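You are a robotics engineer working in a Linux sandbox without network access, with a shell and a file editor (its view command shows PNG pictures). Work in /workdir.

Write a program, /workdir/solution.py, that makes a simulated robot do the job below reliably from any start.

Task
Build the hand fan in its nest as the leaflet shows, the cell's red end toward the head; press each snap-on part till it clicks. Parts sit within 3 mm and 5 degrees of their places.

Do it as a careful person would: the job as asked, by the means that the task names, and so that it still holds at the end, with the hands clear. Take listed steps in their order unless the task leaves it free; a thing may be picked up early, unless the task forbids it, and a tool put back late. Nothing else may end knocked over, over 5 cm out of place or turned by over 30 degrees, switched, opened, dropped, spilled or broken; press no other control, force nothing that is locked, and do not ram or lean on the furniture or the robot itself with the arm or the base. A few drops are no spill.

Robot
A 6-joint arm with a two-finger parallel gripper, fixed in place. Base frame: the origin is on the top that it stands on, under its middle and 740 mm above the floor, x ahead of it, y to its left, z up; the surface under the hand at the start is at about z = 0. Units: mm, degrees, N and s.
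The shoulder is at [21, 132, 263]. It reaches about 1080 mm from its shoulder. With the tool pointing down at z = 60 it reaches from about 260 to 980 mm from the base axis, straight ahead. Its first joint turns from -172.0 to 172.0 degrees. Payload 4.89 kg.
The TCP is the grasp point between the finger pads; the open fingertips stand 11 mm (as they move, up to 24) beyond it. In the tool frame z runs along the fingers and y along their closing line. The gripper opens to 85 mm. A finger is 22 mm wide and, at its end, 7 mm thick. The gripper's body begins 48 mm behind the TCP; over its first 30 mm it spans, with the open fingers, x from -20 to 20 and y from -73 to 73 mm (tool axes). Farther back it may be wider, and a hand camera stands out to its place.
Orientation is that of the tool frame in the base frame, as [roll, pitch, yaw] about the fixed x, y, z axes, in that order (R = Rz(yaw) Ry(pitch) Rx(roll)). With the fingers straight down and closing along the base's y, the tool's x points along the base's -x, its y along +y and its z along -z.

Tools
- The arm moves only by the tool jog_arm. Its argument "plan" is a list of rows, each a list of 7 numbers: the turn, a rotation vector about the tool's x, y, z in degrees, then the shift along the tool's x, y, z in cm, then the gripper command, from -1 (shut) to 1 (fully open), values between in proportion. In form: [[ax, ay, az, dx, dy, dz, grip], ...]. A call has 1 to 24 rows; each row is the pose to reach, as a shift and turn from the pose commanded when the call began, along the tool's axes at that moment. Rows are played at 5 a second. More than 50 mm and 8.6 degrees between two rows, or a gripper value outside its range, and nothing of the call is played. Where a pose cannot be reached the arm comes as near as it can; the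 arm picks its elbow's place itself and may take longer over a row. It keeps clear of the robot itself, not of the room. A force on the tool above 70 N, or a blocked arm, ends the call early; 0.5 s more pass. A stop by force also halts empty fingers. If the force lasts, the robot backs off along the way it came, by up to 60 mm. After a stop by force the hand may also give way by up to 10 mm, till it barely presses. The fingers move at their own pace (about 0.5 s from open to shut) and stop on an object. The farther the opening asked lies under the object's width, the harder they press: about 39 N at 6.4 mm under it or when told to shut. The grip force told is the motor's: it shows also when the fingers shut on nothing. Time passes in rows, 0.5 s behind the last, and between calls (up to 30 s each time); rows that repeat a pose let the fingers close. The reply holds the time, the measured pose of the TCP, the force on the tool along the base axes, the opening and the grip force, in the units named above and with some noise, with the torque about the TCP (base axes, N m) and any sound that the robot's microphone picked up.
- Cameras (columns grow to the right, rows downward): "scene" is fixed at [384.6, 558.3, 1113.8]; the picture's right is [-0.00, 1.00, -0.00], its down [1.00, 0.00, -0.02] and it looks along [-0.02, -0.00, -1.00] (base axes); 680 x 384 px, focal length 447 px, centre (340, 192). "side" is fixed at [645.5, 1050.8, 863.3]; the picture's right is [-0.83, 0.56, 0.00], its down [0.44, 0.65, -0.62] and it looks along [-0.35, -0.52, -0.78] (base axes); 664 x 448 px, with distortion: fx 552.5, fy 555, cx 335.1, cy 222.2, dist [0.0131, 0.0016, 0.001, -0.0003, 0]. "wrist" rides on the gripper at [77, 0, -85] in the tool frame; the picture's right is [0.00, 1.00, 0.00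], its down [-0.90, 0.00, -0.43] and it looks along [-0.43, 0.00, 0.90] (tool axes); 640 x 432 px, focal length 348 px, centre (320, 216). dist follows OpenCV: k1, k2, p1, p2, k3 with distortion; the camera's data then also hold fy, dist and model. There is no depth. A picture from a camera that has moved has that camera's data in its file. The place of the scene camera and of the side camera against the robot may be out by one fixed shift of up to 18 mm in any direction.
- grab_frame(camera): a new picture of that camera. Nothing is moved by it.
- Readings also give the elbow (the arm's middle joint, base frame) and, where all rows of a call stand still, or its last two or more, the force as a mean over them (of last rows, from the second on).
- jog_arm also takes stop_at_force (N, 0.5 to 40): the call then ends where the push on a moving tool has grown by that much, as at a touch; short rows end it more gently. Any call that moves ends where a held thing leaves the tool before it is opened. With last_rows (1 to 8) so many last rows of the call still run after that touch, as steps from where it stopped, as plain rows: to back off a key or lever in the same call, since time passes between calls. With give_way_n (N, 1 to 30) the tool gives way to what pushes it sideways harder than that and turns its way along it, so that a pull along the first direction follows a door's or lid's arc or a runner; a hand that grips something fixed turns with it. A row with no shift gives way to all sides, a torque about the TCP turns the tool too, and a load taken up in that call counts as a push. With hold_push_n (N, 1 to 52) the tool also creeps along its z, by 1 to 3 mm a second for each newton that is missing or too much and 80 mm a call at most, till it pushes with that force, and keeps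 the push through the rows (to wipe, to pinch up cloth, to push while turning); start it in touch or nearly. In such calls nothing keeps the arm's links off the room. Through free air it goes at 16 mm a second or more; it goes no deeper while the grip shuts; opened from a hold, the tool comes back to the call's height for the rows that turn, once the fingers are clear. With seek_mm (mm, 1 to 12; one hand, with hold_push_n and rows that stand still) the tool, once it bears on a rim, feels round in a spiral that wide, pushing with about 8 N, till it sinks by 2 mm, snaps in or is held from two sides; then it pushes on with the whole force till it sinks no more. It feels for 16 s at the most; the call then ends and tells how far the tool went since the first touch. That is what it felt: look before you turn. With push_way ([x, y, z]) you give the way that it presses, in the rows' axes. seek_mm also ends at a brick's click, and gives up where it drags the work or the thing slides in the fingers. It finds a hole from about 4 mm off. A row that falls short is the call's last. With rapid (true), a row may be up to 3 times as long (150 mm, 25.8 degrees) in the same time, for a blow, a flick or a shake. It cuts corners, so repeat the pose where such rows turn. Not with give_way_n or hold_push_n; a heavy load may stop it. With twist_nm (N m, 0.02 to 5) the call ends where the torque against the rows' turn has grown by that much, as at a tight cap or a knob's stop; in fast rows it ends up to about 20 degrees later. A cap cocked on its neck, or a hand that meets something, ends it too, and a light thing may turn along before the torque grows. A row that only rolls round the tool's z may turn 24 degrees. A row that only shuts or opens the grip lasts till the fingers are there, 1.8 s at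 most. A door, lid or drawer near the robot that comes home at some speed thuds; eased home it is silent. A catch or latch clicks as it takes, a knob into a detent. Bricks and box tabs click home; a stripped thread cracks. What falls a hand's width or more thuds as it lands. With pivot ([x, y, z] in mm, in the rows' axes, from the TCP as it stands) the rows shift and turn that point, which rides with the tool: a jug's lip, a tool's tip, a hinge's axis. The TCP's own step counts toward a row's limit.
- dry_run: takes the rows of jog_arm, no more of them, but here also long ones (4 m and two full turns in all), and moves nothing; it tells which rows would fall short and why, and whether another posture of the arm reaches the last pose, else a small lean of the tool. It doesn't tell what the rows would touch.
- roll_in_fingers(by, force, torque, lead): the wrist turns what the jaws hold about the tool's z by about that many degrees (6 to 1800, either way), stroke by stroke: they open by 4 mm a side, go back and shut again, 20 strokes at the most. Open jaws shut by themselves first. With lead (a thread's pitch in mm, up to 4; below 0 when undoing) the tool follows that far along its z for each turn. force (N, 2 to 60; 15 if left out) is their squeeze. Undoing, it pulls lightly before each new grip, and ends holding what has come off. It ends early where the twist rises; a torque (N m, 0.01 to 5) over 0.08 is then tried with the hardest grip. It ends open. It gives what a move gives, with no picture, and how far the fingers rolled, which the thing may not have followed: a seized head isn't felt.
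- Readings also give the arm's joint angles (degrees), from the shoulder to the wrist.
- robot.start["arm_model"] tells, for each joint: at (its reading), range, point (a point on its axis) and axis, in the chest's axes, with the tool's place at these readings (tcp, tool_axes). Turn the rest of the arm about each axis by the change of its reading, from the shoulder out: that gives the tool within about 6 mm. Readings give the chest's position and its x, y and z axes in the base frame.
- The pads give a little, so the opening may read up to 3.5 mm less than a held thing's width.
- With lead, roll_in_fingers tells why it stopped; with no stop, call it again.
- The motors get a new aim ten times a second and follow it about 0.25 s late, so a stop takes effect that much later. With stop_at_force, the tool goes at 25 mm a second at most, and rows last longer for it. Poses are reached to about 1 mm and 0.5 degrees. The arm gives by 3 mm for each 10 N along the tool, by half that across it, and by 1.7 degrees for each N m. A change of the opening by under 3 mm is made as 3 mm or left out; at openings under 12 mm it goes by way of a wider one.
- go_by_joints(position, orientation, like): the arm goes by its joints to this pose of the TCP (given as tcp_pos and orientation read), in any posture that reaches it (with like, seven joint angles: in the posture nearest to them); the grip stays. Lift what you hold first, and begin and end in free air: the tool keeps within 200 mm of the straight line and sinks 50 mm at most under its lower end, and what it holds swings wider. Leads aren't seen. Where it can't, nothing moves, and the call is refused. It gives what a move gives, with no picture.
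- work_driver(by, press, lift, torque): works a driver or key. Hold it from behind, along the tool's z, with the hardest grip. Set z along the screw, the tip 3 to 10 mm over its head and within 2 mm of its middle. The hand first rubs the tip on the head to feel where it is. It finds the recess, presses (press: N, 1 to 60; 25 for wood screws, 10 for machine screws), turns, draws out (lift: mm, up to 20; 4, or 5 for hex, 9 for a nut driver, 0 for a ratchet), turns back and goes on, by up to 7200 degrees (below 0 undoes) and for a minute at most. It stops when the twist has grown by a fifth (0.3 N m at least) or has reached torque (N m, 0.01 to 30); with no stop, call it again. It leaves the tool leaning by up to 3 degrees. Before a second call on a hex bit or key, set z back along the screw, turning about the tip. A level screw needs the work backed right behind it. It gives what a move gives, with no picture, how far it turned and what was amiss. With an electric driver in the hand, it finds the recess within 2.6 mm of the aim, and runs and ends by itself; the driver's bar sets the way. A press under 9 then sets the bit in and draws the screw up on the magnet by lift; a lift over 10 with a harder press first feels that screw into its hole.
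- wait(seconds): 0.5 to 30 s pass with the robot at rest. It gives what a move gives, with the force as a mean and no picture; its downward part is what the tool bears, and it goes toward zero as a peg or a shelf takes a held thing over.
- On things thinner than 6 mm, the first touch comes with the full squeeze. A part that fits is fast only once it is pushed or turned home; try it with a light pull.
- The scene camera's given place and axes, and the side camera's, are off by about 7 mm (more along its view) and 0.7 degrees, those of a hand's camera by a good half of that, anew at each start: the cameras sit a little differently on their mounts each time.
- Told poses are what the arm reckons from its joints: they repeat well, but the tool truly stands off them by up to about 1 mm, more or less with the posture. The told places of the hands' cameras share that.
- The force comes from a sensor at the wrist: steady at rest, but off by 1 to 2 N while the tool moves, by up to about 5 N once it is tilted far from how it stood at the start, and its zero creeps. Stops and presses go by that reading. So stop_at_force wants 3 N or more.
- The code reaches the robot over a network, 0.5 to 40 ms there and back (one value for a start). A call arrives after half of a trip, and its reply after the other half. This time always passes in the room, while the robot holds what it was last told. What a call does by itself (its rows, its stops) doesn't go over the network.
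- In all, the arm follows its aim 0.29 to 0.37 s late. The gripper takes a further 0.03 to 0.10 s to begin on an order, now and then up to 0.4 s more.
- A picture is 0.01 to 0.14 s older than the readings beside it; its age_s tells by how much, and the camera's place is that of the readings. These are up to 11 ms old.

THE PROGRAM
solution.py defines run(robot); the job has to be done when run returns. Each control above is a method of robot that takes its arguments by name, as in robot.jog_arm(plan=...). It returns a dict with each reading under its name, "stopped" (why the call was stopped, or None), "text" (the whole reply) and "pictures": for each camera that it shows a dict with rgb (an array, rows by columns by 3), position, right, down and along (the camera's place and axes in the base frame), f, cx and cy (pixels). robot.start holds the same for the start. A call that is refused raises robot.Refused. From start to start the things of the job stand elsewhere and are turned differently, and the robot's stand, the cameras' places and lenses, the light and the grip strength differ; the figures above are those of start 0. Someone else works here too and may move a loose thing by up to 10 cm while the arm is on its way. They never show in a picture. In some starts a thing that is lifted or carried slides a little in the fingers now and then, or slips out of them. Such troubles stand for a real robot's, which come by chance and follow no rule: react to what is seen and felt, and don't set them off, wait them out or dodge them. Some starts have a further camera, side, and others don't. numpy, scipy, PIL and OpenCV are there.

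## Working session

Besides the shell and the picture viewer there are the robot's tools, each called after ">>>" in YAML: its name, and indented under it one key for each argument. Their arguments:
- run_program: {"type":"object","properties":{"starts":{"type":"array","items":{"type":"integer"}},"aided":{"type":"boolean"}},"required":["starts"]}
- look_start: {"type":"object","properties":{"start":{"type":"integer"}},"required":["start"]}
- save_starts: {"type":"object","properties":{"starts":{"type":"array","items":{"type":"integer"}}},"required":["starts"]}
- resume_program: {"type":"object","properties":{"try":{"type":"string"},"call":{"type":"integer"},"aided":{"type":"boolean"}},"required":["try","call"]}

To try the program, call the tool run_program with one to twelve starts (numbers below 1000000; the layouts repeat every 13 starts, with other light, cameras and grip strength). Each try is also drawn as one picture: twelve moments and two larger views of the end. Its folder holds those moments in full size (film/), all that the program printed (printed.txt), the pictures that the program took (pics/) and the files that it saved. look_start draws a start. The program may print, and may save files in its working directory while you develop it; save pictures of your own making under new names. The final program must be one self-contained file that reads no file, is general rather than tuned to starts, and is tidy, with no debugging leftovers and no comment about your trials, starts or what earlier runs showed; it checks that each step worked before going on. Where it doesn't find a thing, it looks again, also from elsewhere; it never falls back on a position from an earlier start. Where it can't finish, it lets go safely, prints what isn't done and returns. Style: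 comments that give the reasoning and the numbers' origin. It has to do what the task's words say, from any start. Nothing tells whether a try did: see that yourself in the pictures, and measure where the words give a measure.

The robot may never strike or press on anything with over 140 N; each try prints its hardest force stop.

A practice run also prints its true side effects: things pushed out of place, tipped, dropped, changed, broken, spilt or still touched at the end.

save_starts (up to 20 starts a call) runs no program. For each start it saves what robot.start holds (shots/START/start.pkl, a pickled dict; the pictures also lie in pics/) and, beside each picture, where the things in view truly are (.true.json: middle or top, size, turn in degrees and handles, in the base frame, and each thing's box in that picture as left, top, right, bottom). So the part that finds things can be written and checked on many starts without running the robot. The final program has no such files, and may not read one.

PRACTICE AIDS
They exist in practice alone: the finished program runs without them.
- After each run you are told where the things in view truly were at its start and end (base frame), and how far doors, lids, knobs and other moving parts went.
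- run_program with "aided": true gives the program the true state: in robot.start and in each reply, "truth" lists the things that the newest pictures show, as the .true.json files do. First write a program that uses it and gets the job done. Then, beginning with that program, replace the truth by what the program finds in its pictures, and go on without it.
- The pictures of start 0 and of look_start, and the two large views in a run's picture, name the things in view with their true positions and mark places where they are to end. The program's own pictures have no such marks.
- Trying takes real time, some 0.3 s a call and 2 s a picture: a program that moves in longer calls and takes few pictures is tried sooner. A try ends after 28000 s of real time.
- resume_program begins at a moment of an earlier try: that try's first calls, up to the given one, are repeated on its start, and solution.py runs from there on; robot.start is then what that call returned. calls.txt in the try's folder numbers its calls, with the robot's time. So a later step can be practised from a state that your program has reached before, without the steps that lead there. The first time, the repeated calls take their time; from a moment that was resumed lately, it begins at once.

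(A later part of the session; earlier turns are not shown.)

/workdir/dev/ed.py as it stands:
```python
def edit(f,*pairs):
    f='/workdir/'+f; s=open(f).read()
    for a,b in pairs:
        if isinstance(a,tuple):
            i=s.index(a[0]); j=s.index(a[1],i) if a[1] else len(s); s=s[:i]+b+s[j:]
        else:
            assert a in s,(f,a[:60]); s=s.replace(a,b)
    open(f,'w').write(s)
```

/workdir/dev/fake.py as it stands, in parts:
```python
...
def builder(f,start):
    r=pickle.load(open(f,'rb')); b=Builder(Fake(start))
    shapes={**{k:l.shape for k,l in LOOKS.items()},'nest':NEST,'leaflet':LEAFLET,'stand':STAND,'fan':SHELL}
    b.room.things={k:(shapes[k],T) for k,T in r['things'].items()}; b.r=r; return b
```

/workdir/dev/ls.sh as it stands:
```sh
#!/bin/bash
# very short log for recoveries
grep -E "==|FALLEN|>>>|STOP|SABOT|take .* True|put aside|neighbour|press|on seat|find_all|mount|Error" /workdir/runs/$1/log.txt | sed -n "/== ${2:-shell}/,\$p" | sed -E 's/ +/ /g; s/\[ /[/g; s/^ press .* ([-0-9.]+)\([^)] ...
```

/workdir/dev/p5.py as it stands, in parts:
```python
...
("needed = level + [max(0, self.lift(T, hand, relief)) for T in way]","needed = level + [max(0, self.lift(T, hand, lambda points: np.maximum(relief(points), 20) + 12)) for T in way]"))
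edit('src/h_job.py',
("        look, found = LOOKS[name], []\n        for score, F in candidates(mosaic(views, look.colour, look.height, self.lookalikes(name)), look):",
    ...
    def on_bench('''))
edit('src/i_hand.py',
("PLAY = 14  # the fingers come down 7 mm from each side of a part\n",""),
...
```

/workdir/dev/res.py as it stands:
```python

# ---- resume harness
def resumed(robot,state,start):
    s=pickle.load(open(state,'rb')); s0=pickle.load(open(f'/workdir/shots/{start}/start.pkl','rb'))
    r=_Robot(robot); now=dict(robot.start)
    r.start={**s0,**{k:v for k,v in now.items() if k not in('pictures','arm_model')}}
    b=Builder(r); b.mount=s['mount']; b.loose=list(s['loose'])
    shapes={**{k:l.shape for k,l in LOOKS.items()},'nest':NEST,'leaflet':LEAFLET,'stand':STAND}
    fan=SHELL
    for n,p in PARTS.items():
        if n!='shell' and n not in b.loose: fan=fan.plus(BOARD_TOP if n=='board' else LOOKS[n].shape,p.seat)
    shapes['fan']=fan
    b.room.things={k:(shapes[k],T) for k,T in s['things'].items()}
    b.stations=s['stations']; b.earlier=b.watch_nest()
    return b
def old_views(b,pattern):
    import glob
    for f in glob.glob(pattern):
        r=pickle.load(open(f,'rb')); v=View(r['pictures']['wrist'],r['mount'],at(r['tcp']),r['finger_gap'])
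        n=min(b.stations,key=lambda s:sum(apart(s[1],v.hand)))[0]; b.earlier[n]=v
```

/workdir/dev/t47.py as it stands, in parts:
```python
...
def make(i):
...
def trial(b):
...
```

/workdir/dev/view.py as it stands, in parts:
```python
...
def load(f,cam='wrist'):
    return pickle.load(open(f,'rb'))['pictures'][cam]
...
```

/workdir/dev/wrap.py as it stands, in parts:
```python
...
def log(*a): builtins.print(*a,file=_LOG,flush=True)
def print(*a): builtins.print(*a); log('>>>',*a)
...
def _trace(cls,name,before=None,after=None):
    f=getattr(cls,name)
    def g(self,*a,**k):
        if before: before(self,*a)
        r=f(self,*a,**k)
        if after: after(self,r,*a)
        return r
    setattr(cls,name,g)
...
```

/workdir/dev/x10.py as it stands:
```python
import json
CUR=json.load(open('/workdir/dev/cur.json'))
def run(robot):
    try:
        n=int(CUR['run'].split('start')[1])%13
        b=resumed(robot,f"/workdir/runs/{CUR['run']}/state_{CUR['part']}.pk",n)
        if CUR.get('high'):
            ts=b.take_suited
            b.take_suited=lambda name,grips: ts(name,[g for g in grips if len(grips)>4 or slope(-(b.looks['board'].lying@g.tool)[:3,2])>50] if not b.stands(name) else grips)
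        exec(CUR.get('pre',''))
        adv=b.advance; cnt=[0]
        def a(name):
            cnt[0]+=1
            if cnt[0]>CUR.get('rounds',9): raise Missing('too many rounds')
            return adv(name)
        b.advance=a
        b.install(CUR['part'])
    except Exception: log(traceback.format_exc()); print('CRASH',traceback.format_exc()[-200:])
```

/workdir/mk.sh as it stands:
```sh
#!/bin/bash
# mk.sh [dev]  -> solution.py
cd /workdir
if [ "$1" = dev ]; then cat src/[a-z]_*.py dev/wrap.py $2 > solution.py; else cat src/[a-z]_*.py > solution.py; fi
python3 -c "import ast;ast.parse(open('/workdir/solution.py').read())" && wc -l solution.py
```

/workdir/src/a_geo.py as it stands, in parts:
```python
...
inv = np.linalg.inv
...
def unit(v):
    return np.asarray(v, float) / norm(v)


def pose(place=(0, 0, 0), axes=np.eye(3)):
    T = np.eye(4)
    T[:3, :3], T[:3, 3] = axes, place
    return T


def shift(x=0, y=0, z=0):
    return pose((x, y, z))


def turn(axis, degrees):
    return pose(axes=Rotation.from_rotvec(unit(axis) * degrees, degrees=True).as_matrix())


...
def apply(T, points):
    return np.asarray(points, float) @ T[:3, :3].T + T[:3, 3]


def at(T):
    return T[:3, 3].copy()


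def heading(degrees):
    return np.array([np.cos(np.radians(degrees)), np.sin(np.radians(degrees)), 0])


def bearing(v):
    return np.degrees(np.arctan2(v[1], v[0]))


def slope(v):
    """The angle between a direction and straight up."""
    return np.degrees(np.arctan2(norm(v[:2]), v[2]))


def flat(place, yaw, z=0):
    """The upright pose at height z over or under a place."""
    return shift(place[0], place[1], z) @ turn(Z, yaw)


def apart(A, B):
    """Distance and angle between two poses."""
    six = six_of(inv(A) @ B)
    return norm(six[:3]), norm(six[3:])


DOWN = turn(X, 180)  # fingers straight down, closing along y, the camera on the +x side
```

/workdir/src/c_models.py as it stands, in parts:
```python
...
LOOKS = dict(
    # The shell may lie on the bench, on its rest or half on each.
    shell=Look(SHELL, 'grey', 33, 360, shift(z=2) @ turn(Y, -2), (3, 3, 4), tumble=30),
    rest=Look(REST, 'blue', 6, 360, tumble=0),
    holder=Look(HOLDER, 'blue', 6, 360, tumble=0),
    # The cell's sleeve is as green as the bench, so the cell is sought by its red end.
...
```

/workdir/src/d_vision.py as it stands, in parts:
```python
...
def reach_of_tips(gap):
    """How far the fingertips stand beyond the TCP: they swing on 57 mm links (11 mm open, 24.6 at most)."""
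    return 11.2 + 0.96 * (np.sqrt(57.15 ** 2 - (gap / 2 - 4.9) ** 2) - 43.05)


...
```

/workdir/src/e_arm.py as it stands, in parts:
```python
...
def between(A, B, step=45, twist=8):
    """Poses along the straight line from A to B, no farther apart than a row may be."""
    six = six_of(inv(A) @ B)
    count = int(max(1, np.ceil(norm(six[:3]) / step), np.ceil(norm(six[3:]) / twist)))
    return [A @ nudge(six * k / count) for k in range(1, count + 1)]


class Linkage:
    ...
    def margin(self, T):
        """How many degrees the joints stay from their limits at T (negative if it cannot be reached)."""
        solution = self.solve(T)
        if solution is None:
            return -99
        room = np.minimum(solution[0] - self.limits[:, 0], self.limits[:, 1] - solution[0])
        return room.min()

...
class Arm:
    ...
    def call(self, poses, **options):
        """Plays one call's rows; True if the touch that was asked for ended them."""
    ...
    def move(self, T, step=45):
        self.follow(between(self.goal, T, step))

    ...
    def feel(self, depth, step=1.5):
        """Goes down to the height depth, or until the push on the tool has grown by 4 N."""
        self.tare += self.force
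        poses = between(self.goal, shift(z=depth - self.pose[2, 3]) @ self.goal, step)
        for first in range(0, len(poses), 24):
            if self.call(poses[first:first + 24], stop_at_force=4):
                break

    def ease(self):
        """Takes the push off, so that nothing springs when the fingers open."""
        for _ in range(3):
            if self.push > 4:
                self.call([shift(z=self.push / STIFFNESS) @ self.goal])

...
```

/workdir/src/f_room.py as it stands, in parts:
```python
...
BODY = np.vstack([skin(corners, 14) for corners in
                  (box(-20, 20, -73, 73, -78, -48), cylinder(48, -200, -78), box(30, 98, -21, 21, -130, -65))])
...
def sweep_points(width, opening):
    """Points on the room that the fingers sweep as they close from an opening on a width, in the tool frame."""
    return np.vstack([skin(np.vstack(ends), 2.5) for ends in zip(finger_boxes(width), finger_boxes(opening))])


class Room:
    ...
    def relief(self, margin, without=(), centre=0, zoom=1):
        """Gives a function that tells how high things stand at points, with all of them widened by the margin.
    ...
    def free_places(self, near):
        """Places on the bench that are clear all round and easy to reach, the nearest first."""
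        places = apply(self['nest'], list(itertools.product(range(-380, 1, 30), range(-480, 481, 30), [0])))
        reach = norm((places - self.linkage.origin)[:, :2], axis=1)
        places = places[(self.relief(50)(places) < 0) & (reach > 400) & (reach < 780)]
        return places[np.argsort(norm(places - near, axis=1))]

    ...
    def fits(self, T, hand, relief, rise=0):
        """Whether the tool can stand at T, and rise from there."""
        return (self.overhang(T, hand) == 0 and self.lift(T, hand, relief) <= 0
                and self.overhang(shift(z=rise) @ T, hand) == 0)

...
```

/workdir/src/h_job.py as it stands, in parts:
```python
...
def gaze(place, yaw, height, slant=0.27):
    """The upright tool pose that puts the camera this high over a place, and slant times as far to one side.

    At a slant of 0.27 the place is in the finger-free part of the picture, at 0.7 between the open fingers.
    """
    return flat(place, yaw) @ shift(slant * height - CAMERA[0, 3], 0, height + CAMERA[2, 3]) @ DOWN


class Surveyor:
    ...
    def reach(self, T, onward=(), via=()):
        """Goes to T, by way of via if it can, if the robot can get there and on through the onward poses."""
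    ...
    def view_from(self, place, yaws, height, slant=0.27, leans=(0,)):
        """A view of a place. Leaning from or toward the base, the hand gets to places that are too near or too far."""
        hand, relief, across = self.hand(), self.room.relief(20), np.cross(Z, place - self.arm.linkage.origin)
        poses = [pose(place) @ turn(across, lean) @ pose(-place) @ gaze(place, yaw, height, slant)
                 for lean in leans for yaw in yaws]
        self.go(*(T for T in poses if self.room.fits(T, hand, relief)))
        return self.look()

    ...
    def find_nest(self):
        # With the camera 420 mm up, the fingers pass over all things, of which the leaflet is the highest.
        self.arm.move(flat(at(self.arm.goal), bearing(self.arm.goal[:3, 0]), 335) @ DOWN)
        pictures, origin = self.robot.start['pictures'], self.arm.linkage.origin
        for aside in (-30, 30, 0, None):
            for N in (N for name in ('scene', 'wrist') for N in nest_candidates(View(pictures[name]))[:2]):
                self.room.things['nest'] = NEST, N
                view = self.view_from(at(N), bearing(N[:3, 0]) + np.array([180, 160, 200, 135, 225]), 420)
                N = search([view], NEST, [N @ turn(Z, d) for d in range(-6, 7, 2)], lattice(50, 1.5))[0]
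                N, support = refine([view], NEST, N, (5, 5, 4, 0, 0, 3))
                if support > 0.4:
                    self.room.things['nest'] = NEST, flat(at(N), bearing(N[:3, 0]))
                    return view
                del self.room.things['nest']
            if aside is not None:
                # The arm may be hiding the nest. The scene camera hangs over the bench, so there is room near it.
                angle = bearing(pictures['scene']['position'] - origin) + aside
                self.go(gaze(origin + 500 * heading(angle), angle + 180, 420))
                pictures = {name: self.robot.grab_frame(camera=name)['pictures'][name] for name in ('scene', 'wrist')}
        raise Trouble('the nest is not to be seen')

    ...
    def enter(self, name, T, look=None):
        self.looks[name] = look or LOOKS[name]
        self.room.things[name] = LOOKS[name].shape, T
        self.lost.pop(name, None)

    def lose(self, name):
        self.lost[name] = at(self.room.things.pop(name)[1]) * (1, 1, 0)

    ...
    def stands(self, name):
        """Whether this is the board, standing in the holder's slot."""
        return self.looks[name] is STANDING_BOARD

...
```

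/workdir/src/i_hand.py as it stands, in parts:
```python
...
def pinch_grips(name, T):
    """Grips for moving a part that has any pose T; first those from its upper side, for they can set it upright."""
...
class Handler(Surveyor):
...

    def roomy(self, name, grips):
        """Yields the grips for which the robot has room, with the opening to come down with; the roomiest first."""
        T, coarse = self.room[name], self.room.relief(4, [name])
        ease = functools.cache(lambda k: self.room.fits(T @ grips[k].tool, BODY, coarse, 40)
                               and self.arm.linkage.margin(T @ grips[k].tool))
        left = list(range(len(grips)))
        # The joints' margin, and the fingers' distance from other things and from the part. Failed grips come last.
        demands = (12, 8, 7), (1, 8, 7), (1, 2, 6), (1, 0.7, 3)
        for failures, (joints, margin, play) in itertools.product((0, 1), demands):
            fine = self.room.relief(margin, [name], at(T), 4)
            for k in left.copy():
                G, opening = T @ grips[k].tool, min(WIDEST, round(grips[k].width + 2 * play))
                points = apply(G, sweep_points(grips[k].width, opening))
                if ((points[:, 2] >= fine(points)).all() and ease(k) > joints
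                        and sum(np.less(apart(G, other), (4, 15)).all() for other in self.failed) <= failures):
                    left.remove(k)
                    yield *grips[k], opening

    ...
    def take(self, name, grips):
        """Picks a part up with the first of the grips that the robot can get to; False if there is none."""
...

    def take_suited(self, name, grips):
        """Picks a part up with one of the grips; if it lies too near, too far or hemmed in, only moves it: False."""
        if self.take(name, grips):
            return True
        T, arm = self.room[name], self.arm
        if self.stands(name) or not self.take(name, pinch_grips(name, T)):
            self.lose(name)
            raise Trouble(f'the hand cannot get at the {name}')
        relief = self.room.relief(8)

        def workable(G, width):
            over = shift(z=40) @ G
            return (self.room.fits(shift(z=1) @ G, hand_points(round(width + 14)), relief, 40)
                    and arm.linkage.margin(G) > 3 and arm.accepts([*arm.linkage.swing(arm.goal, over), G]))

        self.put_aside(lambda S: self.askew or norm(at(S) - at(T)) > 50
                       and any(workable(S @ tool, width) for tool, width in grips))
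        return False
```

```bash
cd /workdir && cat > /tmp/e.py <<'EOF'
exec(open('/workdir/dev/ed.py').read())
edit('src/h_job.py',("""view = self.view_from(at(N), bearing(N[:3, 0]) + np.array([180, 160, 200, 135, 225]), 420)
""","""yaws = bearing(N[:3, 0]) + np.array([180, 160, 200, 135, 225])  # the leaflet has to show as well
                view = self.view_from(at(N), yaws, 420, leans=(0, 15, -15))
"""))
edit('src/i_hand.py',("    def take_suited(self",'''    def shoves(self, name):
        """Yields the two ends of strokes with which the shut fingers can push a part, best toward a free place."""
        shape, T, linkage = LOOKS[name].shape, self.room[name], self.arm.linkage
        corners, middle, fingers = apply(T, shape.corners), apply(T, shape.middle), sweep_points(0, 0)
        everything, others = (self.room.relief(1.5, without, middle, 4) for without in ((), [name]))
        coarse, goal = self.room.relief(4, [name]), bearing(self.room.free_places(middle)[0] - middle)
        low, top = corners[:, 2].min(), corners[:, 2].max()

        def free(W, relief):
            points = apply(W, fingers)
            return (points[:, 2] >= relief(points)).all()

        # A long stroke needs a clear way for the part. A short one is only to make it lie differently.
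        for stroke, swerve in itertools.product((40, 14), sorted(range(-150, 181, 30), key=abs)):
            way = heading(goal + swerve)
            if stroke == 40 and any(others(corners + d * way).max() > low + 2 for d in (10, 20, 30, 40)):
                continue
            for tips, lean, yaw in itertools.product(np.arange(low + 2, top - 2, 4), (0, 20, -20, 40, -40), range(4)):
                W = turn(np.cross(Z, middle - linkage.origin), lean) @ turn(Z, bearing(way) + 90 * yaw) @ DOWN
                W = flat(middle, 0, tips) @ pose(-apply(W, fingers[apply(W, fingers)[:, 2].argsort()[:40]]).mean(0)) @ W
                line = (pose(-back * way) @ W for back in range(8, 70, 2))
                start = next((S for S in line if free(S, everything)), None)
                if start is not None and not self.has_failed(start):
                    ends = start, pose(stroke * way) @ start
                    if (all(free(S, others) for S in between(*ends, 4))
                            and all(linkage.margin(S) > 3 and self.room.fits(S, BODY, coarse, 40) for S in ends)):
                        yield ends

    def shove(self, name):
        """Pushes a part that no grip can get at a little way, with 4 N at the most."""
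        arm = self.arm
        arm.opening = 0
        for start, end in itertools.islice(self.shoves(name), 20):
            if self.reach(shift(z=40) @ start, [start, end]):
                self.failed.append(start)
                arm.feel(start[2, 3], 4)
                if arm.pose[2, 3] < start[2, 3] + 2:
                    arm.call(between(arm.goal, end, 2), stop_at_force=4)
                    arm.move(pose(3 * unit(at(start) - at(end))) @ arm.goal)
                return

    def take_suited(self'''),
("""        if self.stands(name) or not self.take(name, pinch_grips(name, T)):
            self.lose(name)
""","""        if self.stands(name) or not self.take(name, pinch_grips(name, T)):
            if not self.stands(name):
                self.shove(name)
            self.lose(name)
"""),
("""                if ((points[:, 2] >= fine(points)).all() and ease(k) > joints
                        and sum(np.less(apart(G, other), (4, 15)).all() for other in self.failed) <= failures):
""","""                if (points[:, 2] >= fine(points)).all() and ease(k) > joints and self.has_failed(G) <= failures:
"""),
("    def roomy(self",'''    def has_failed(self, W):
        """How often the fingers were at about this tool pose in vain."""
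        return sum(np.less(apart(W, other), (4, 15)).all() for other in self.failed)

    def roomy(self'''))
EOF
python3 /tmp/e.py; ./mk.sh dev; awk 'length>120' src/*.py
cat > dev/t49.py <<'EOF'
sys_argv=__import__('sys').argv; sys_argv[1:]=['0']
exec(open('/workdir/dev/t47.py').read().split("if __name__=='__main__':\n  t=")[0])
def show(tag,b,name,F=np.eye(4)):
    t=time.time(); R=list(itertools.islice(b.shoves(name),1)); m=apply(b.room[name],LOOKS[name].shape.middle)
    for s,e in R: print(tag,'%.0fs'%(time.time()-t),'middle',apply(inv(F),m).round(),'tips from',apply(inv(F)@s,(0,0,24)).round(),'to',apply(inv(F)@e,(0,0,24)).round(),'lean %.0f'%slope(-s[:3,2]))
    if not R: print(tag,'NONE','%.0fs'%(time.time()-t))
for i in (6,49):
    b=make(i)
    for k in ('shell','motor','rotor','board','cell'): b.room.things.pop(k,None)
    show(i,b,'cover')
for i in (4,63):
    b=make(i); b.arm.goal=gaze(at(b.room['nest'])*1.4,0,420); print(trial(b)[:1])
b=builder(glob.glob('/workdir/runs/051_start131/061*.pkl')[0],1); F=b.room['fan']
def P(r,z,yaw,tilt,roll=0): return shift(r,0,z)@turn(Z,yaw)@turn(Y,tilt)@shift(z=-8)
for k,S in dict(seen=pickle.load(open('/workdir/dev/motor_in_bowl.pk','rb')),oblique=P(24,17,45,100),obl2=P(25,17,135,85),upright=P(27,14,180,20)).items():
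    b.enter('motor',F@S); show(k,b,'motor',F)
EOF
python3 dev/t49.py
```

```text
2029 solution.py
6 0s middle [286. 916.  12.] tips from [271. 959.   8.] to [287. 922.   8.] lean 20
49 0s middle [224. -96.  12.] tips from [186. -75.  12.] to [221. -94.  12.] lean 40
['NO first view']
['NO first view']
seen 9s middle [  2. -26.  17.] tips from [-20. -15.  31.] to [ -7. -20.  31.] lean 0
oblique 5s middle [27.  3. 16.] tips from [ 12. -24.  20.] to [ 21. -13.  20.] lean 20
obl2 4s middle [22.  3. 17.] tips from [  3. -16.  11.] to [12. -5. 11.] lean 0
upright 5s middle [26.  0. 18.] tips from [ 13. -23.  23.] to [ 22. -12.  23.] lean 20
```

```bash
cd /workdir && cat > /tmp/e.py <<'EOF'
exec(open('/workdir/dev/ed.py').read())
edit('src/h_job.py',("""yaws = bearing(N[:3, 0]) + np.array([180, 160, 200, 135, 225])  # the leaflet has to show as well
                view = self.view_from(at(N), yaws, 420, leans=(0, 15, -15))
""","""view = self.view_from(at(N), bearing(N[:3, 0]) + np.array([180, 160, 200, 135, 225]), 420)
"""))
EOF
python3 /tmp/e.py
cat >> dev/res.py <<'EOF'
def refuse(b,n):
    take=b.take; c=[n]
    def t(name,grips): return False if c[0]>0 else take(name,grips)
    sh=b.shove
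    def s(name): c[0]-=1; sh(name)
    b.take,b.shove=t,s
EOF
cat >> dev/wrap.py <<'EOF'
_trace(Handler,'shove',None,lambda s,r,n:log('  SHOVE',n,'from',s.failed and at(s.failed[-1]),'to',at(s.arm.pose),'lean %.0f'%slope(-s.arm.goal[:3,2]),'F',s.arm.force))
EOF
sed -i 's/|SABOT|/|SABOT|SHOVE|/' dev/ls.sh
cat > dev/cur.json <<'EOF'
{"run":"051_start131","part":"motor","rounds":14,"pre":"old_views(b,'/workdir/runs/051_start131/*install_shell.pkl'); b.lose('motor'); b.lost['motor']=np.array([622,-155,0.]); refuse(b,3)"}
EOF
./mk.sh dev "dev/res.py dev/x10.py"
```

```text
2073 solution.py
```

>>> resume_program:
  try: "051_start131"
  call: 138

```text
start 131: the program ran to its end; ended at 797 s after 328 calls; force stops 0; side effects: none; picture: runs/057_start131/film.png
truly, at the start (base frame, mm): rear shell middle [405.0, -42.0, 23.0], turned -69.0 degrees; circuit board middle [777.0, -448.0, 3.0], turned 113.0 degrees; fan motor middle [352.0, 98.0, 12.0], turned -170.0 degrees; small rotor middle [198.0, 54.0, 8.0], turned 135.0 degrees; battery cell middle [653.0, -418.0, 15.0], turned -57.0 degrees; handle cover middle [681.0, -296.0, 10.0], turned -121.0 degrees; speed knob middle [839.0, -423.0, 5.0], turned -144.0 degrees; tail loop middle [380.0, -298.0, 12.0], turned -138.0 degrees; front guard middle [425.0, -411.0, 6.0], turned 59.0 degrees; hub cap middle [747.0, -210.0, 5.0], turned -102.0 degrees; shell rest middle [404.0, -108.0, 8.0], turned -15.0 degrees; cell holder middle [641.0, -399.0, 7.0], turned -57.0 degrees
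truly, at the end (base frame, mm): rear shell middle [589.0, -189.0, 33.0], turned -45.0 degrees; circuit board middle [777.0, -448.0, 3.0], turned 113.0 degrees; fan motor middle [622.0, -156.0, 29.0], turned 137.0 degrees; small rotor middle [198.0, 54.0, 8.0], turned 135.0 degrees; battery cell middle [653.0, -418.0, 15.0], turned -57.0 degrees; handle cover middle [681.0, -296.0, 10.0], turned -121.0 degrees; speed knob middle [839.0, -423.0, 5.0], turned -144.0 degrees; tail loop middle [380.0, -298.0, 12.0], turned -138.0 degrees; front guard middle [425.0, -411.0, 6.0], turned 59.0 degrees; hub cap middle [747.0, -210.0, 5.0], turned -102.0 degrees; shell rest middle [404.0, -108.0, 8.0], turned -15.0 degrees; cell holder middle [641.0, -399.0, 7.0], turned -57.0 degrees; hand fan leaflet middle [787.0, 7.0, 133.0], turned -46.0 degrees
motor: the hand cannot get at the motor
motor: the hand cannot get at the motor
motor: the hand cannot get at the motor
```

```bash
cd /workdir && dev/ls.sh 057_start131 motor; grep "== cover" runs/050_start122/log.txt; echo '{"run":"050_start122","part":"cover","pre":"refuse(b,1)"}' > dev/cur.json
```

```text
== motor call 13 t 240.1 MB 150 | FALLEN motor 009 [639.3 -168. 31.3] tilt 58 sup 0.59 true None None 4s | FALLEN motor 016 [624.2 178.5 13.6] tilt 132 sup 0.21 true None None 3s | SHOVE motor from [614.32 -174.15 60.52] to [624.8 -169.3 61. ] lean 20 F [0.1 -0.4 0.6] |>>> motor: the hand cannot get at the motor | FALLEN motor 023 [642.2 -167.5 30.2] tilt 121 sup 0.62 true None None 4s | SHOVE motor from [616.52 -177.81 66.56] to [626.7 -173.3 66.5] lean 0 F [0.2 1. 0.4] |>>> motor: the hand cannot get at the motor | FALLEN motor 031 [642.4 -166.8 30. ] tilt 124 sup 0.69 true None None 4s | SHOVE motor from [621.65 -177.27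 62.36] to [631.5 -173. 62.9] lean 0 F [-0.8 0.4 0.9] |>>> motor: the hand cannot get at the motor | FALLEN motor 039 [644.8 -161.6 29.7] tilt 93 sup 0.58 true None None 5s | FALLEN motor 046 [0. 0. 12.] tilt 0 sup 0.00 true None None 0s | take motor True lean 20 w 16 g16.5 | put aside [507.94 -86.11 73.5 ] | FALLEN motor 054 [508.4 -88.4 13. ] tilt 89 sup 0.76 true None None 4s | take motor True lean 40 w 24 g23.5 | put aside [522.49 -81.06 67.7 ] | FALLEN motor 063 [522.1 -77.9 13. ] tilt 88 sup 0.77 true None None 4s | take motor True lean 62 w 24 g24.0 | put aside [530.42 -74.11 62.6 ] | FALLEN motor 072 [522. -80.6 12.1] tilt 0 sup 0.84 true None None 4s | take motor True lean 0 w 24 g24.0 | press 0.2 F26 CLICK
== cover call 391 t 559.8 MB 391
```

```bash
cd /workdir && sed -i 's/itertools.product((40, 14), sorted/itertools.product((40, 22, 14), sorted/' src/i_hand.py && ./mk.sh dev "dev/res.py dev/x10.py"
```

```text
2073 solution.py
```

>>> resume_program:
  try: "050_start122"
  call: 391

```text
start 122: the program ran to its end; ended at 742 s after 108 calls; force stops 0; side effects: none; picture: runs/058_start122/film.png
truly, at the start (base frame, mm): rear shell middle [112.0, 382.0, 24.0], turned 89.0 degrees; circuit board middle [143.0, 862.0, 3.0], turned 144.0 degrees; fan motor middle [361.0, 528.0, 12.0], turned -139.0 degrees; small rotor middle [386.0, 437.0, 8.0], turned 120.0 degrees; battery cell middle [286.0, 759.0, 15.0], turned 97.0 degrees; handle cover middle [237.0, 915.0, 10.0], turned 9.0 degrees; speed knob middle [203.0, 706.0, 5.0], turned -162.0 degrees; tail loop middle [238.0, 182.0, 12.0], turned -83.0 degrees; front guard middle [97.0, 707.0, 7.0], turned -23.0 degrees; hub cap middle [416.0, 703.0, 5.0], turned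 179.0 degrees; shell rest middle [201.0, 351.0, 8.0], turned 93.0 degrees
truly, at the end (base frame, mm): rear shell middle [167.0, 550.0, 33.0], turned 90.0 degrees; circuit board middle [176.0, 550.0, 35.0], turned 90.0 degrees; fan motor middle [120.0, 550.0, 29.0], turned -140.0 degrees; small rotor middle [120.0, 551.0, 41.0], turned 6.0 degrees; battery cell middle [217.0, 550.0, 33.0], turned 90.0 degrees; handle cover middle [211.0, 550.0, 45.0], turned 90.0 degrees; speed knob middle [203.0, 706.0, 5.0], turned -162.0 degrees; tail loop middle [238.0, 182.0, 12.0], turned -83.0 degrees; front guard middle [97.0, 707.0, 7.0], turned -23.0 degrees; hub cap middle [416.0, 703.0, 5.0], turned 179.0 degrees; shell rest middle [201.0, 351.0, 8.0], turned 93.0 degrees; hand fan leaflet middle [-98.0, 471.0, 133.0], turned 92.0 degrees; cell holder middle [289.0, 737.0, 7.0], turned 97.0 degrees
cover: the hand cannot get at the cover
```

```bash
cd /workdir && dev/ls.sh 058_start122 cover
```

```text
== cover call 12 t 573.9 MB 139 | SHOVE cover from [212.19 967.88 31.2 ] to [226.3 934. 31.7] lean 20 F [-0.1 0.5 -0.3] |>>> cover: the hand cannot get at the cover | FALLEN cover 008 [251.1 885.9 11.5] tilt 0 sup 0.95 true None None 50s | take cover True lean 0 w 36 g36.0 | press 4.9 F15  | press 4.9 F15  | press -0.7 F15 CLICK
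```

```bash
cd /workdir && cat > /tmp/e.py <<'EOF'
exec(open('/workdir/dev/ed.py').read())
edit('src/i_hand.py',(("            for tips, lean, yaw in itertools.product(np.arange(low","                start = next("),
"""            for tips, lean, yaw in itertools.product(np.arange(low + 2, top - 2, 4), (0, 20, -20, 40, -40), range(4)):
                W = turn(across, lean) @ turn(Z, bearing(way) + 90 * yaw) @ shift(z=reach_of_tips(0)) @ DOWN
                W = flat(middle, 0, tips - apply(W, fingers)[:, 2].min()) @ W
                # From the part's middle the fingers are drawn back till they can come down beside it.
                line = (pose(-back * way) @ W for back in range(8, 70, 2))
"""),
("        low, top = corners[:, 2].min(), corners[:, 2].max()\n","        low, top, across = corners[:, 2].min(), corners[:, 2].max(), np.cross(Z, middle - linkage.origin)\n"))
EOF
python3 /tmp/e.py; ./mk.sh dev; awk 'length>120' src/*.py; python3 dev/t49.py | grep -v first
```

```text
2030 solution.py
6 0s middle [286. 916.  12.] tips from [269. 958.  10.] to [284. 921.  10.] lean 20
49 0s middle [224. -96.  12.] tips from [186. -75.  13.] to [221. -94.  13.] lean 40
seen 8s middle [  2. -26.  17.] tips from [-15. -19.  35.] to [  6. -27.  35.] lean 40
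oblique 4s middle [27.  3. 16.] tips from [  8. -21.  18.] to [22. -3. 18.] lean 20
obl2 3s middle [22.  3. 17.] tips from [ 17. -22.  35.] to [21. -1. 35.] lean 40
upright 4s middle [26.  0. 18.] tips from [  9. -20.  21.] to [23. -3. 21.] lean 20
```

>>> run_program:
  starts: [140,141,142,143,144,135]

```text
start 140: the program ran to its end; ended at 897 s after 664 calls; force stops 0; side effects: none; picture: runs/059_start140/film.png
truly, at the start (base frame, mm): rear shell middle [429.0, -58.0, 28.0], turned -26.0 degrees; circuit board middle [776.0, -136.0, 3.0], turned 116.0 degrees; fan motor middle [336.0, -273.0, 12.0], turned 51.0 degrees; small rotor middle [215.0, 66.0, 8.0], turned 111.0 degrees; battery cell middle [718.0, -108.0, 15.0], turned -6.0 degrees; handle cover middle [686.0, 54.0, 10.0], turned 123.0 degrees; speed knob middle [703.0, -12.0, 5.0], turned 36.0 degrees; tail loop middle [296.0, -131.0, 12.0], turned -95.0 degrees; front guard middle [674.0, -292.0, 6.0], turned -83.0 degrees; hub cap middle [866.0, -123.0, 5.0], turned -49.0 degrees; cell holder middle [695.0, -105.0, 7.0], turned -6.0 degrees; shell rest middle [380.0, -49.0, 8.0], turned 0.0 degrees; hand fan leaflet middle [530.0, 235.0, 133.0], turned 1.0 degrees
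truly, at the end (base frame, mm): rear shell middle [550.0, -18.0, 33.0], turned 0.0 degrees; circuit board middle [550.0, -26.0, 35.0], turned 0.0 degrees; fan motor middle [550.0, 30.0, 29.0], turned -39.0 degrees; small rotor middle [550.0, 31.0, 41.0], turned -15.0 degrees; battery cell middle [550.0, -67.0, 34.0], turned 0.0 degrees; handle cover middle [550.0, -61.0, 45.0], turned 0.0 degrees; speed knob middle [550.0, -41.0, 54.0], turned -70.0 degrees; tail loop middle [550.0, -117.0, 35.0], turned 0.0 degrees; front guard middle [550.0, 30.0, 57.0], turned -174.0 degrees; hub cap middle [550.0, 30.0, 61.0], turned -144.0 degrees; shell rest middle [380.0, -49.0, 8.0], turned 0.0 degrees; cell holder middle [695.0, -105.0, 7.0], turned -6.0 degrees; hand fan leaflet middle [530.0, 235.0, 133.0], turned 1.0 degrees
The fan is built.

start 141: the program ran to its end; ended at 796 s after 655 calls; force stops 0; side effects: none; picture: runs/059_start141/film.png
truly, at the start (base frame, mm): rear shell middle [586.0, -128.0, 22.0], turned -10.0 degrees; circuit board middle [84.0, -228.0, 3.0], turned -89.0 degrees; fan motor middle [797.0, -166.0, 12.0], turned 121.0 degrees; small rotor middle [797.0, -242.0, 8.0], turned 7.0 degrees; battery cell middle [325.0, -191.0, 15.0], turned 172.0 degrees; handle cover middle [245.0, -220.0, 10.0], turned 1.0 degrees; speed knob middle [412.0, -390.0, 5.0], turned 144.0 degrees; tail loop middle [752.0, -110.0, 12.0], turned 149.0 degrees; front guard middle [301.0, -361.0, 7.0], turned -124.0 degrees; hub cap middle [173.0, -328.0, 5.0], turned 143.0 degrees; shell rest middle [669.0, -300.0, 8.0], turned -180.0 degrees; cell holder middle [347.0, -194.0, 7.0], turned 172.0 degrees
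truly, at the end (base frame, mm): rear shell middle [499.0, -332.0, 33.0], turned -180.0 degrees; circuit board middle [498.0, -323.0, 35.0], turned -180.0 degrees; fan motor middle [499.0, -379.0, 29.0], turned -148.0 degrees; small rotor middle [498.0, -379.0, 41.0], turned 94.0 degrees; battery cell middle [499.0, -282.0, 33.0], turned 179.0 degrees; handle cover middle [499.0, -289.0, 45.0], turned -180.0 degrees; speed knob middle [499.0, -309.0, 54.0], turned -126.0 degrees; tail loop middle [498.0, -232.0, 36.0], turned -180.0 degrees; front guard middle [499.0, -379.0, 57.0], turned -34.0 degrees; hub cap middle [499.0, -379.0, 60.0], turned -127.0 degrees; cell holder middle [346.0, -193.0, 7.0], turned 172.0 degrees; shell rest middle [669.0, -300.0, 8.0], turned -180.0 degrees; hand fan leaflet middle [565.0, -561.0, 133.0], turned -175.0 degrees
The fan is built.

start 142: the program ran to its end; ended at 993 s after 696 calls; force stops 0; side effects: none; picture: runs/059_start142/film.png
truly, at the start (base frame, mm): rear shell middle [378.0, -368.0, 18.0], turned -74.0 degrees; circuit board middle [753.0, -229.0, 3.0], turned 160.0 degrees; fan motor middle [405.0, 45.0, 12.0], turned 123.0 degrees; small rotor middle [254.0, 110.0, 8.0], turned 128.0 degrees; battery cell middle [657.0, -352.0, 15.0], turned -32.0 degrees; handle cover middle [573.0, -470.0, 10.0], turned -18.0 degrees; speed knob middle [878.0, -423.0, 5.0], turned -33.0 degrees; tail loop middle [207.0, -65.0, 12.0], turned -151.0 degrees; front guard middle [787.0, -516.0, 6.0], turned -164.0 degrees; hub cap middle [497.0, -528.0, 5.0], turned -147.0 degrees; shell rest middle [446.0, -91.0, 8.0], turned -45.0 degrees; hand fan leaflet middle [796.0, -23.0, 133.0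], turned -47.0 degrees; cell holder middle [638.0, -340.0, 7.0], turned -32.0 degrees
truly, at the end (base frame, mm): rear shell middle [589.0, -189.0, 33.0], turned -45.0 degrees; circuit board middle [582.0, -195.0, 35.0], turned -45.0 degrees; fan motor middle [622.0, -155.0, 29.0], turned -12.0 degrees; small rotor middle [622.0, -154.0, 41.0], turned 13.0 degrees; battery cell middle [554.0, -224.0, 34.0], turned -45.0 degrees; handle cover middle [558.0, -219.0, 45.0], turned -45.0 degrees; speed knob middle [572.0, -205.0, 54.0], turned -168.0 degrees; tail loop middle [518.0, -259.0, 35.0], turned -46.0 degrees; front guard middle [622.0, -155.0, 57.0], turned 61.0 degrees; hub cap middle [622.0, -155.0, 60.0], turned 77.0 degrees; cell holder middle [638.0, -340.0, 7.0], turned -32.0 degrees; shell rest middle [446.0, -91.0, 8.0], turned -45.0 degrees; hand fan leaflet middle [796.0, -23.0, 133.0], turned -47.0 degrees
board: the board is no longer where it was seen
The fan is built.

start 143: the program ran to its end; ended at 881 s after 621 calls; force stops 1, the hardest at 70 N; side effects: none; picture: runs/059_start143/film.png
truly, at the start (base frame, mm): rear shell middle [218.0, 358.0, 24.0], turned -29.0 degrees; circuit board middle [423.0, 613.0, 3.0], turned 177.0 degrees; fan motor middle [415.0, 485.0, 12.0], turned 98.0 degrees; small rotor middle [395.0, 196.0, 8.0], turned 158.0 degrees; battery cell middle [304.0, 720.0, 15.0], turned 99.0 degrees; handle cover middle [198.0, 677.0, 10.0], turned 91.0 degrees; speed knob middle [217.0, 937.0, 5.0], turned 101.0 degrees; tail loop middle [326.0, 49.0, 12.0], turned 68.0 degrees; front guard middle [77.0, 749.0, 7.0], turned 120.0 degrees; hub cap middle [204.0, 764.0, 5.0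], turned 63.0 degrees; shell rest middle [249.0, 330.0, 8.0], turned 90.0 degrees; hand fan leaflet middle [-29.0, 456.0, 133.0], turned 82.0 degrees; cell holder middle [308.0, 697.0, 7.0], turned 99.0 degrees
truly, at the end (base frame, mm): rear shell middle [217.0, 500.0, 33.0], turned 90.0 degrees; circuit board middle [226.0, 500.0, 35.0], turned 90.0 degrees; fan motor middle [170.0, 500.0, 29.0], turned 98.0 degrees; small rotor middle [169.0, 500.0, 41.0], turned 118.0 degrees; battery cell middle [267.0, 500.0, 33.0], turned 90.0 degrees; handle cover middle [261.0, 500.0, 45.0], turned 90.0 degrees; speed knob middle [241.0, 500.0, 54.0], turned 101.0 degrees; tail loop middle [317.0, 500.0, 36.0], turned 90.0 degrees; front guard middle [170.0, 500.0, 57.0], turned 120.0 degrees; hub cap middle [170.0, 500.0, 60.0], turned 62.0 degrees; shell rest middle [249.0, 330.0, 8.0], turned 90.0 degrees; hand fan leaflet middle [-29.0, 456.0, 133.0], turned 82.0 degrees; cell holder middle [307.0, 697.0, 7.0], turned 99.0 degrees
tail: the fingers did not get hold of the tail
The fan is built.

start 144: the program ran to its end; ended at 930 s after 705 calls; force stops 0; side effects: none; picture: runs/059_start144/film.png
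truly, at the start (base frame, mm): rear shell middle [405.0, -42.0, 23.0], turned -69.0 degrees; circuit board middle [777.0, -448.0, 3.0], turned 113.0 degrees; fan motor middle [352.0, 98.0, 12.0], turned -170.0 degrees; small rotor middle [198.0, 54.0, 8.0], turned 135.0 degrees; battery cell middle [653.0, -418.0, 15.0], turned -57.0 degrees; handle cover middle [681.0, -296.0, 10.0], turned -121.0 degrees; speed knob middle [839.0, -423.0, 5.0], turned -144.0 degrees; tail loop middle [380.0, -298.0, 12.0], turned -138.0 degrees; front guard middle [425.0, -411.0, 6.0], turned 59.0 degrees; hub cap middle [747.0, -210.0, 5.0], turned -102.0 degrees
truly, at the end (base frame, mm): rear shell middle [588.0, -189.0, 33.0], turned -45.0 degrees; circuit board middle [582.0, -195.0, 35.0], turned -45.0 degrees; fan motor middle [622.0, -156.0, 29.0], turned 54.0 degrees; small rotor middle [623.0, -155.0, 41.0], turned -33.0 degrees; battery cell middle [553.0, -224.0, 33.0], turned -45.0 degrees; handle cover middle [558.0, -220.0, 45.0], turned -45.0 degrees; speed knob middle [572.0, -205.0, 54.0], turned 81.0 degrees; tail loop middle [518.0, -259.0, 35.0], turned -45.0 degrees; front guard middle [622.0, -156.0, 57.0], turned -77.0 degrees; hub cap middle [622.0, -156.0, 60.0], turned 122.0 degrees; shell rest middle [404.0, -108.0, 8.0], turned -15.0 degrees; cell holder middle [640.0, -399.0, 7.0], turned -58.0 degrees; hand fan leaflet middle [787.0, 7.0, 133.0], turned -46.0 degrees
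The fan is built.

start 135: the program ran to its end; ended at 838 s after 633 calls; force stops 0; side effects: none; picture: runs/059_start135/film.png
truly, at the start (base frame, mm): rear shell middle [112.0, 382.0, 24.0], turned 89.0 degrees; circuit board middle [143.0, 862.0, 3.0], turned 144.0 degrees; fan motor middle [361.0, 528.0, 12.0], turned -139.0 degrees; small rotor middle [386.0, 437.0, 8.0], turned 120.0 degrees; battery cell middle [286.0, 759.0, 15.0], turned 97.0 degrees; handle cover middle [237.0, 915.0, 10.0], turned 9.0 degrees; speed knob middle [203.0, 706.0, 5.0], turned -162.0 degrees; tail loop middle [238.0, 182.0, 12.0], turned -83.0 degrees; front guard middle [97.0, 707.0, 7.0], turned -23.0 degrees; hub cap middle [416.0, 703.0, 5.0], turned 179.0 degrees; hand fan leaflet middle [-98.0, 471.0, 133.0], turned 92.0 degrees; shell rest middle [201.0, 351.0, 8.0], turned 93.0 degrees
truly, at the end (base frame, mm): rear shell middle [167.0, 550.0, 33.0], turned 90.0 degrees; circuit board middle [176.0, 550.0, 35.0], turned 90.0 degrees; fan motor middle [120.0, 550.0, 29.0], turned -139.0 degrees; small rotor middle [119.0, 551.0, 41.0], turned 60.0 degrees; battery cell middle [217.0, 550.0, 33.0], turned 90.0 degrees; handle cover middle [211.0, 550.0, 45.0], turned 90.0 degrees; speed knob middle [191.0, 550.0, 54.0], turned -162.0 degrees; tail loop middle [267.0, 550.0, 36.0], turned 90.0 degrees; front guard middle [120.0, 550.0, 57.0], turned -24.0 degrees; hub cap middle [120.0, 550.0, 60.0], turned 178.0 degrees; shell rest middle [201.0, 351.0, 8.0], turned 93.0 degrees; cell holder middle [289.0, 737.0, 7.0], turned 97.0 degrees; hand fan leaflet middle [-98.0, 471.0, 133.0], turned 92.0 degrees
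The fan is built.
```

```bash
cd /workdir; grep -B7 -A6 "STOP" runs/059_start143/log.txt | cut -c1-260; sed -n '/== board/,/== cell/p' runs/059_start142/log.txt | grep -B2 -A2 ">>>" | cut -c1-200
```

```text
  take tail False False gap 85.1 call 426
   fit sight TAIL ['080'] [315.54  54.02   0.09] yaw 158.2 tilt [0. 0.] moved [-1.1  -0.77  0.08  0.    0.    0.7 ] sup 0.59 tint 0.87
   fit sight TAIL ['081'] [315.22  53.9    0.11] yaw 158.0 tilt [0. 0.] moved [ 0.26  0.23  0.02  0.    0.   -0.26] sup 0.58 tint 0.86
  take tail True lean 20 w 33 gap 34.4 call 435
  put aside [477.09  41.53  61.3 ]
   fit sight TAIL ['082'] [459.61  49.54   0.12] yaw 155.8 tilt [0. 0.] moved [-0.27 -0.07  0.12  0.    0.    0.21] sup 0.65 tint 0.91
   fit sight TAIL ['083'] [459.87  49.59   0.39] yaw 155.4 tilt [0. 0.] moved [-0.22 -0.16  0.27  0.    0.   -0.44] sup 0.61 tint 0.97
   #448 STOP stopped in row 1: the force on the tool passed its limit at 70 N (the readings are from after the stop); the commanded pose is now the measured one HEARD None F [-0.6, 0.2, -0.2] gap 34.4 tcp [470.6, 45.3, 27.8]
>>> tail: the fingers did not get hold of the tail
  FALLEN tail ['087', '088', '089', '090'] at [469.6  45.9  13.2] tilt 0 sup 0.69 true None None 46s
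   fit sight TAIL ['091'] [458.59  50.62   0.23] yaw 156.0 tilt [0. 0.] moved [0.36 0.12 0.23 0.   0.   0.44] sup 0.66 tint 0.96
   fit sight TAIL ['092'] [459.29  50.59   0.8 ] yaw 155.9 tilt [0. 0.] moved [-0.65 -0.25  0.57  0.    0.   -0.17] sup 0.54 tint 0.96
  take tail True lean 0 w 34 gap 34.4 call 483
   fit in_hand TAIL ['093'] [304.59 499.25  57.6 ] yaw -179.3 tilt [0.09 0.38] moved [0.08 0.29 0.08 0.11 0.48 0.3 ] sup 0.67 
   fit sight BOARD ['042'] [ 753.53 -236.09    6.6 ] yaw 66.7 tilt [132.18  -0.  ] moved [ 0.24  2.65  3.   -3.16  0.    0.25] sup 0.12 tint 0.00
   fit sight BOARD ['042'] [ 764.35 -220.49    6.61] yaw -112.7 tilt [132.18   0.  ] moved [ 0.07 -3.76  0.79  0.61  0.   -0.05] sup 0.14 tint 0.00
>>> board: the board is no longer where it was seen
  FALLEN board ['046', '047', '048', '049'] at [ 802.8 -284.6    4.1] tilt 85 sup 0.73 true None None 26s
  take board False False gap 85.0 call 242
```

```bash
cd /workdir && cat > /tmp/e.py <<'EOF'
exec(open('/workdir/dev/ed.py').read())
edit('src/i_hand.py',("""        for stroke, swerve in itertools.product((40, 22, 14), sorted(range(-150, 181, 30), key=abs)):
""","""        heights, swerves = np.arange(low + 2, top - 2, 4), sorted(range(-150, 181, 30), key=abs)
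        for tips, stroke, swerve in itertools.product(heights, (40, 22, 14), swerves):
"""),
("            for tips, lean, yaw in itertools.product(np.arange(low + 2, top - 2, 4), (0, 20, -20, 40, -40), range(4)):","            for lean, yaw in itertools.product((0, 20, -20, 40, -40), (0, 90, 180, 270)):"),
("bearing(way) + 90 * yaw","bearing(way) + yaw"))
EOF
python3 /tmp/e.py; ./mk.sh dev; awk 'length>120' src/*.py; python3 dev/t49.py | grep -v first
```

```text
2031 solution.py
6 0s middle [286. 916.  12.] tips from [269. 958.  10.] to [284. 921.  10.] lean 20
49 0s middle [224. -96.  12.] tips from [186. -75.  13.] to [221. -94.  13.] lean 40
seen 7s middle [  2. -26.  17.] tips from [-4. 14. 11.] to [-1. -8. 11.] lean 0
oblique 10s middle [27.  3. 16.] tips from [  8. -21.  18.] to [22. -3. 18.] lean 20
obl2 5s middle [22.  3. 17.] tips from [  1. -21.  16.] to [16. -5. 16.] lean 20
upright 11s middle [26.  0. 18.] tips from [  9. -20.  17.] to [18. -9. 17.] lean 20
```

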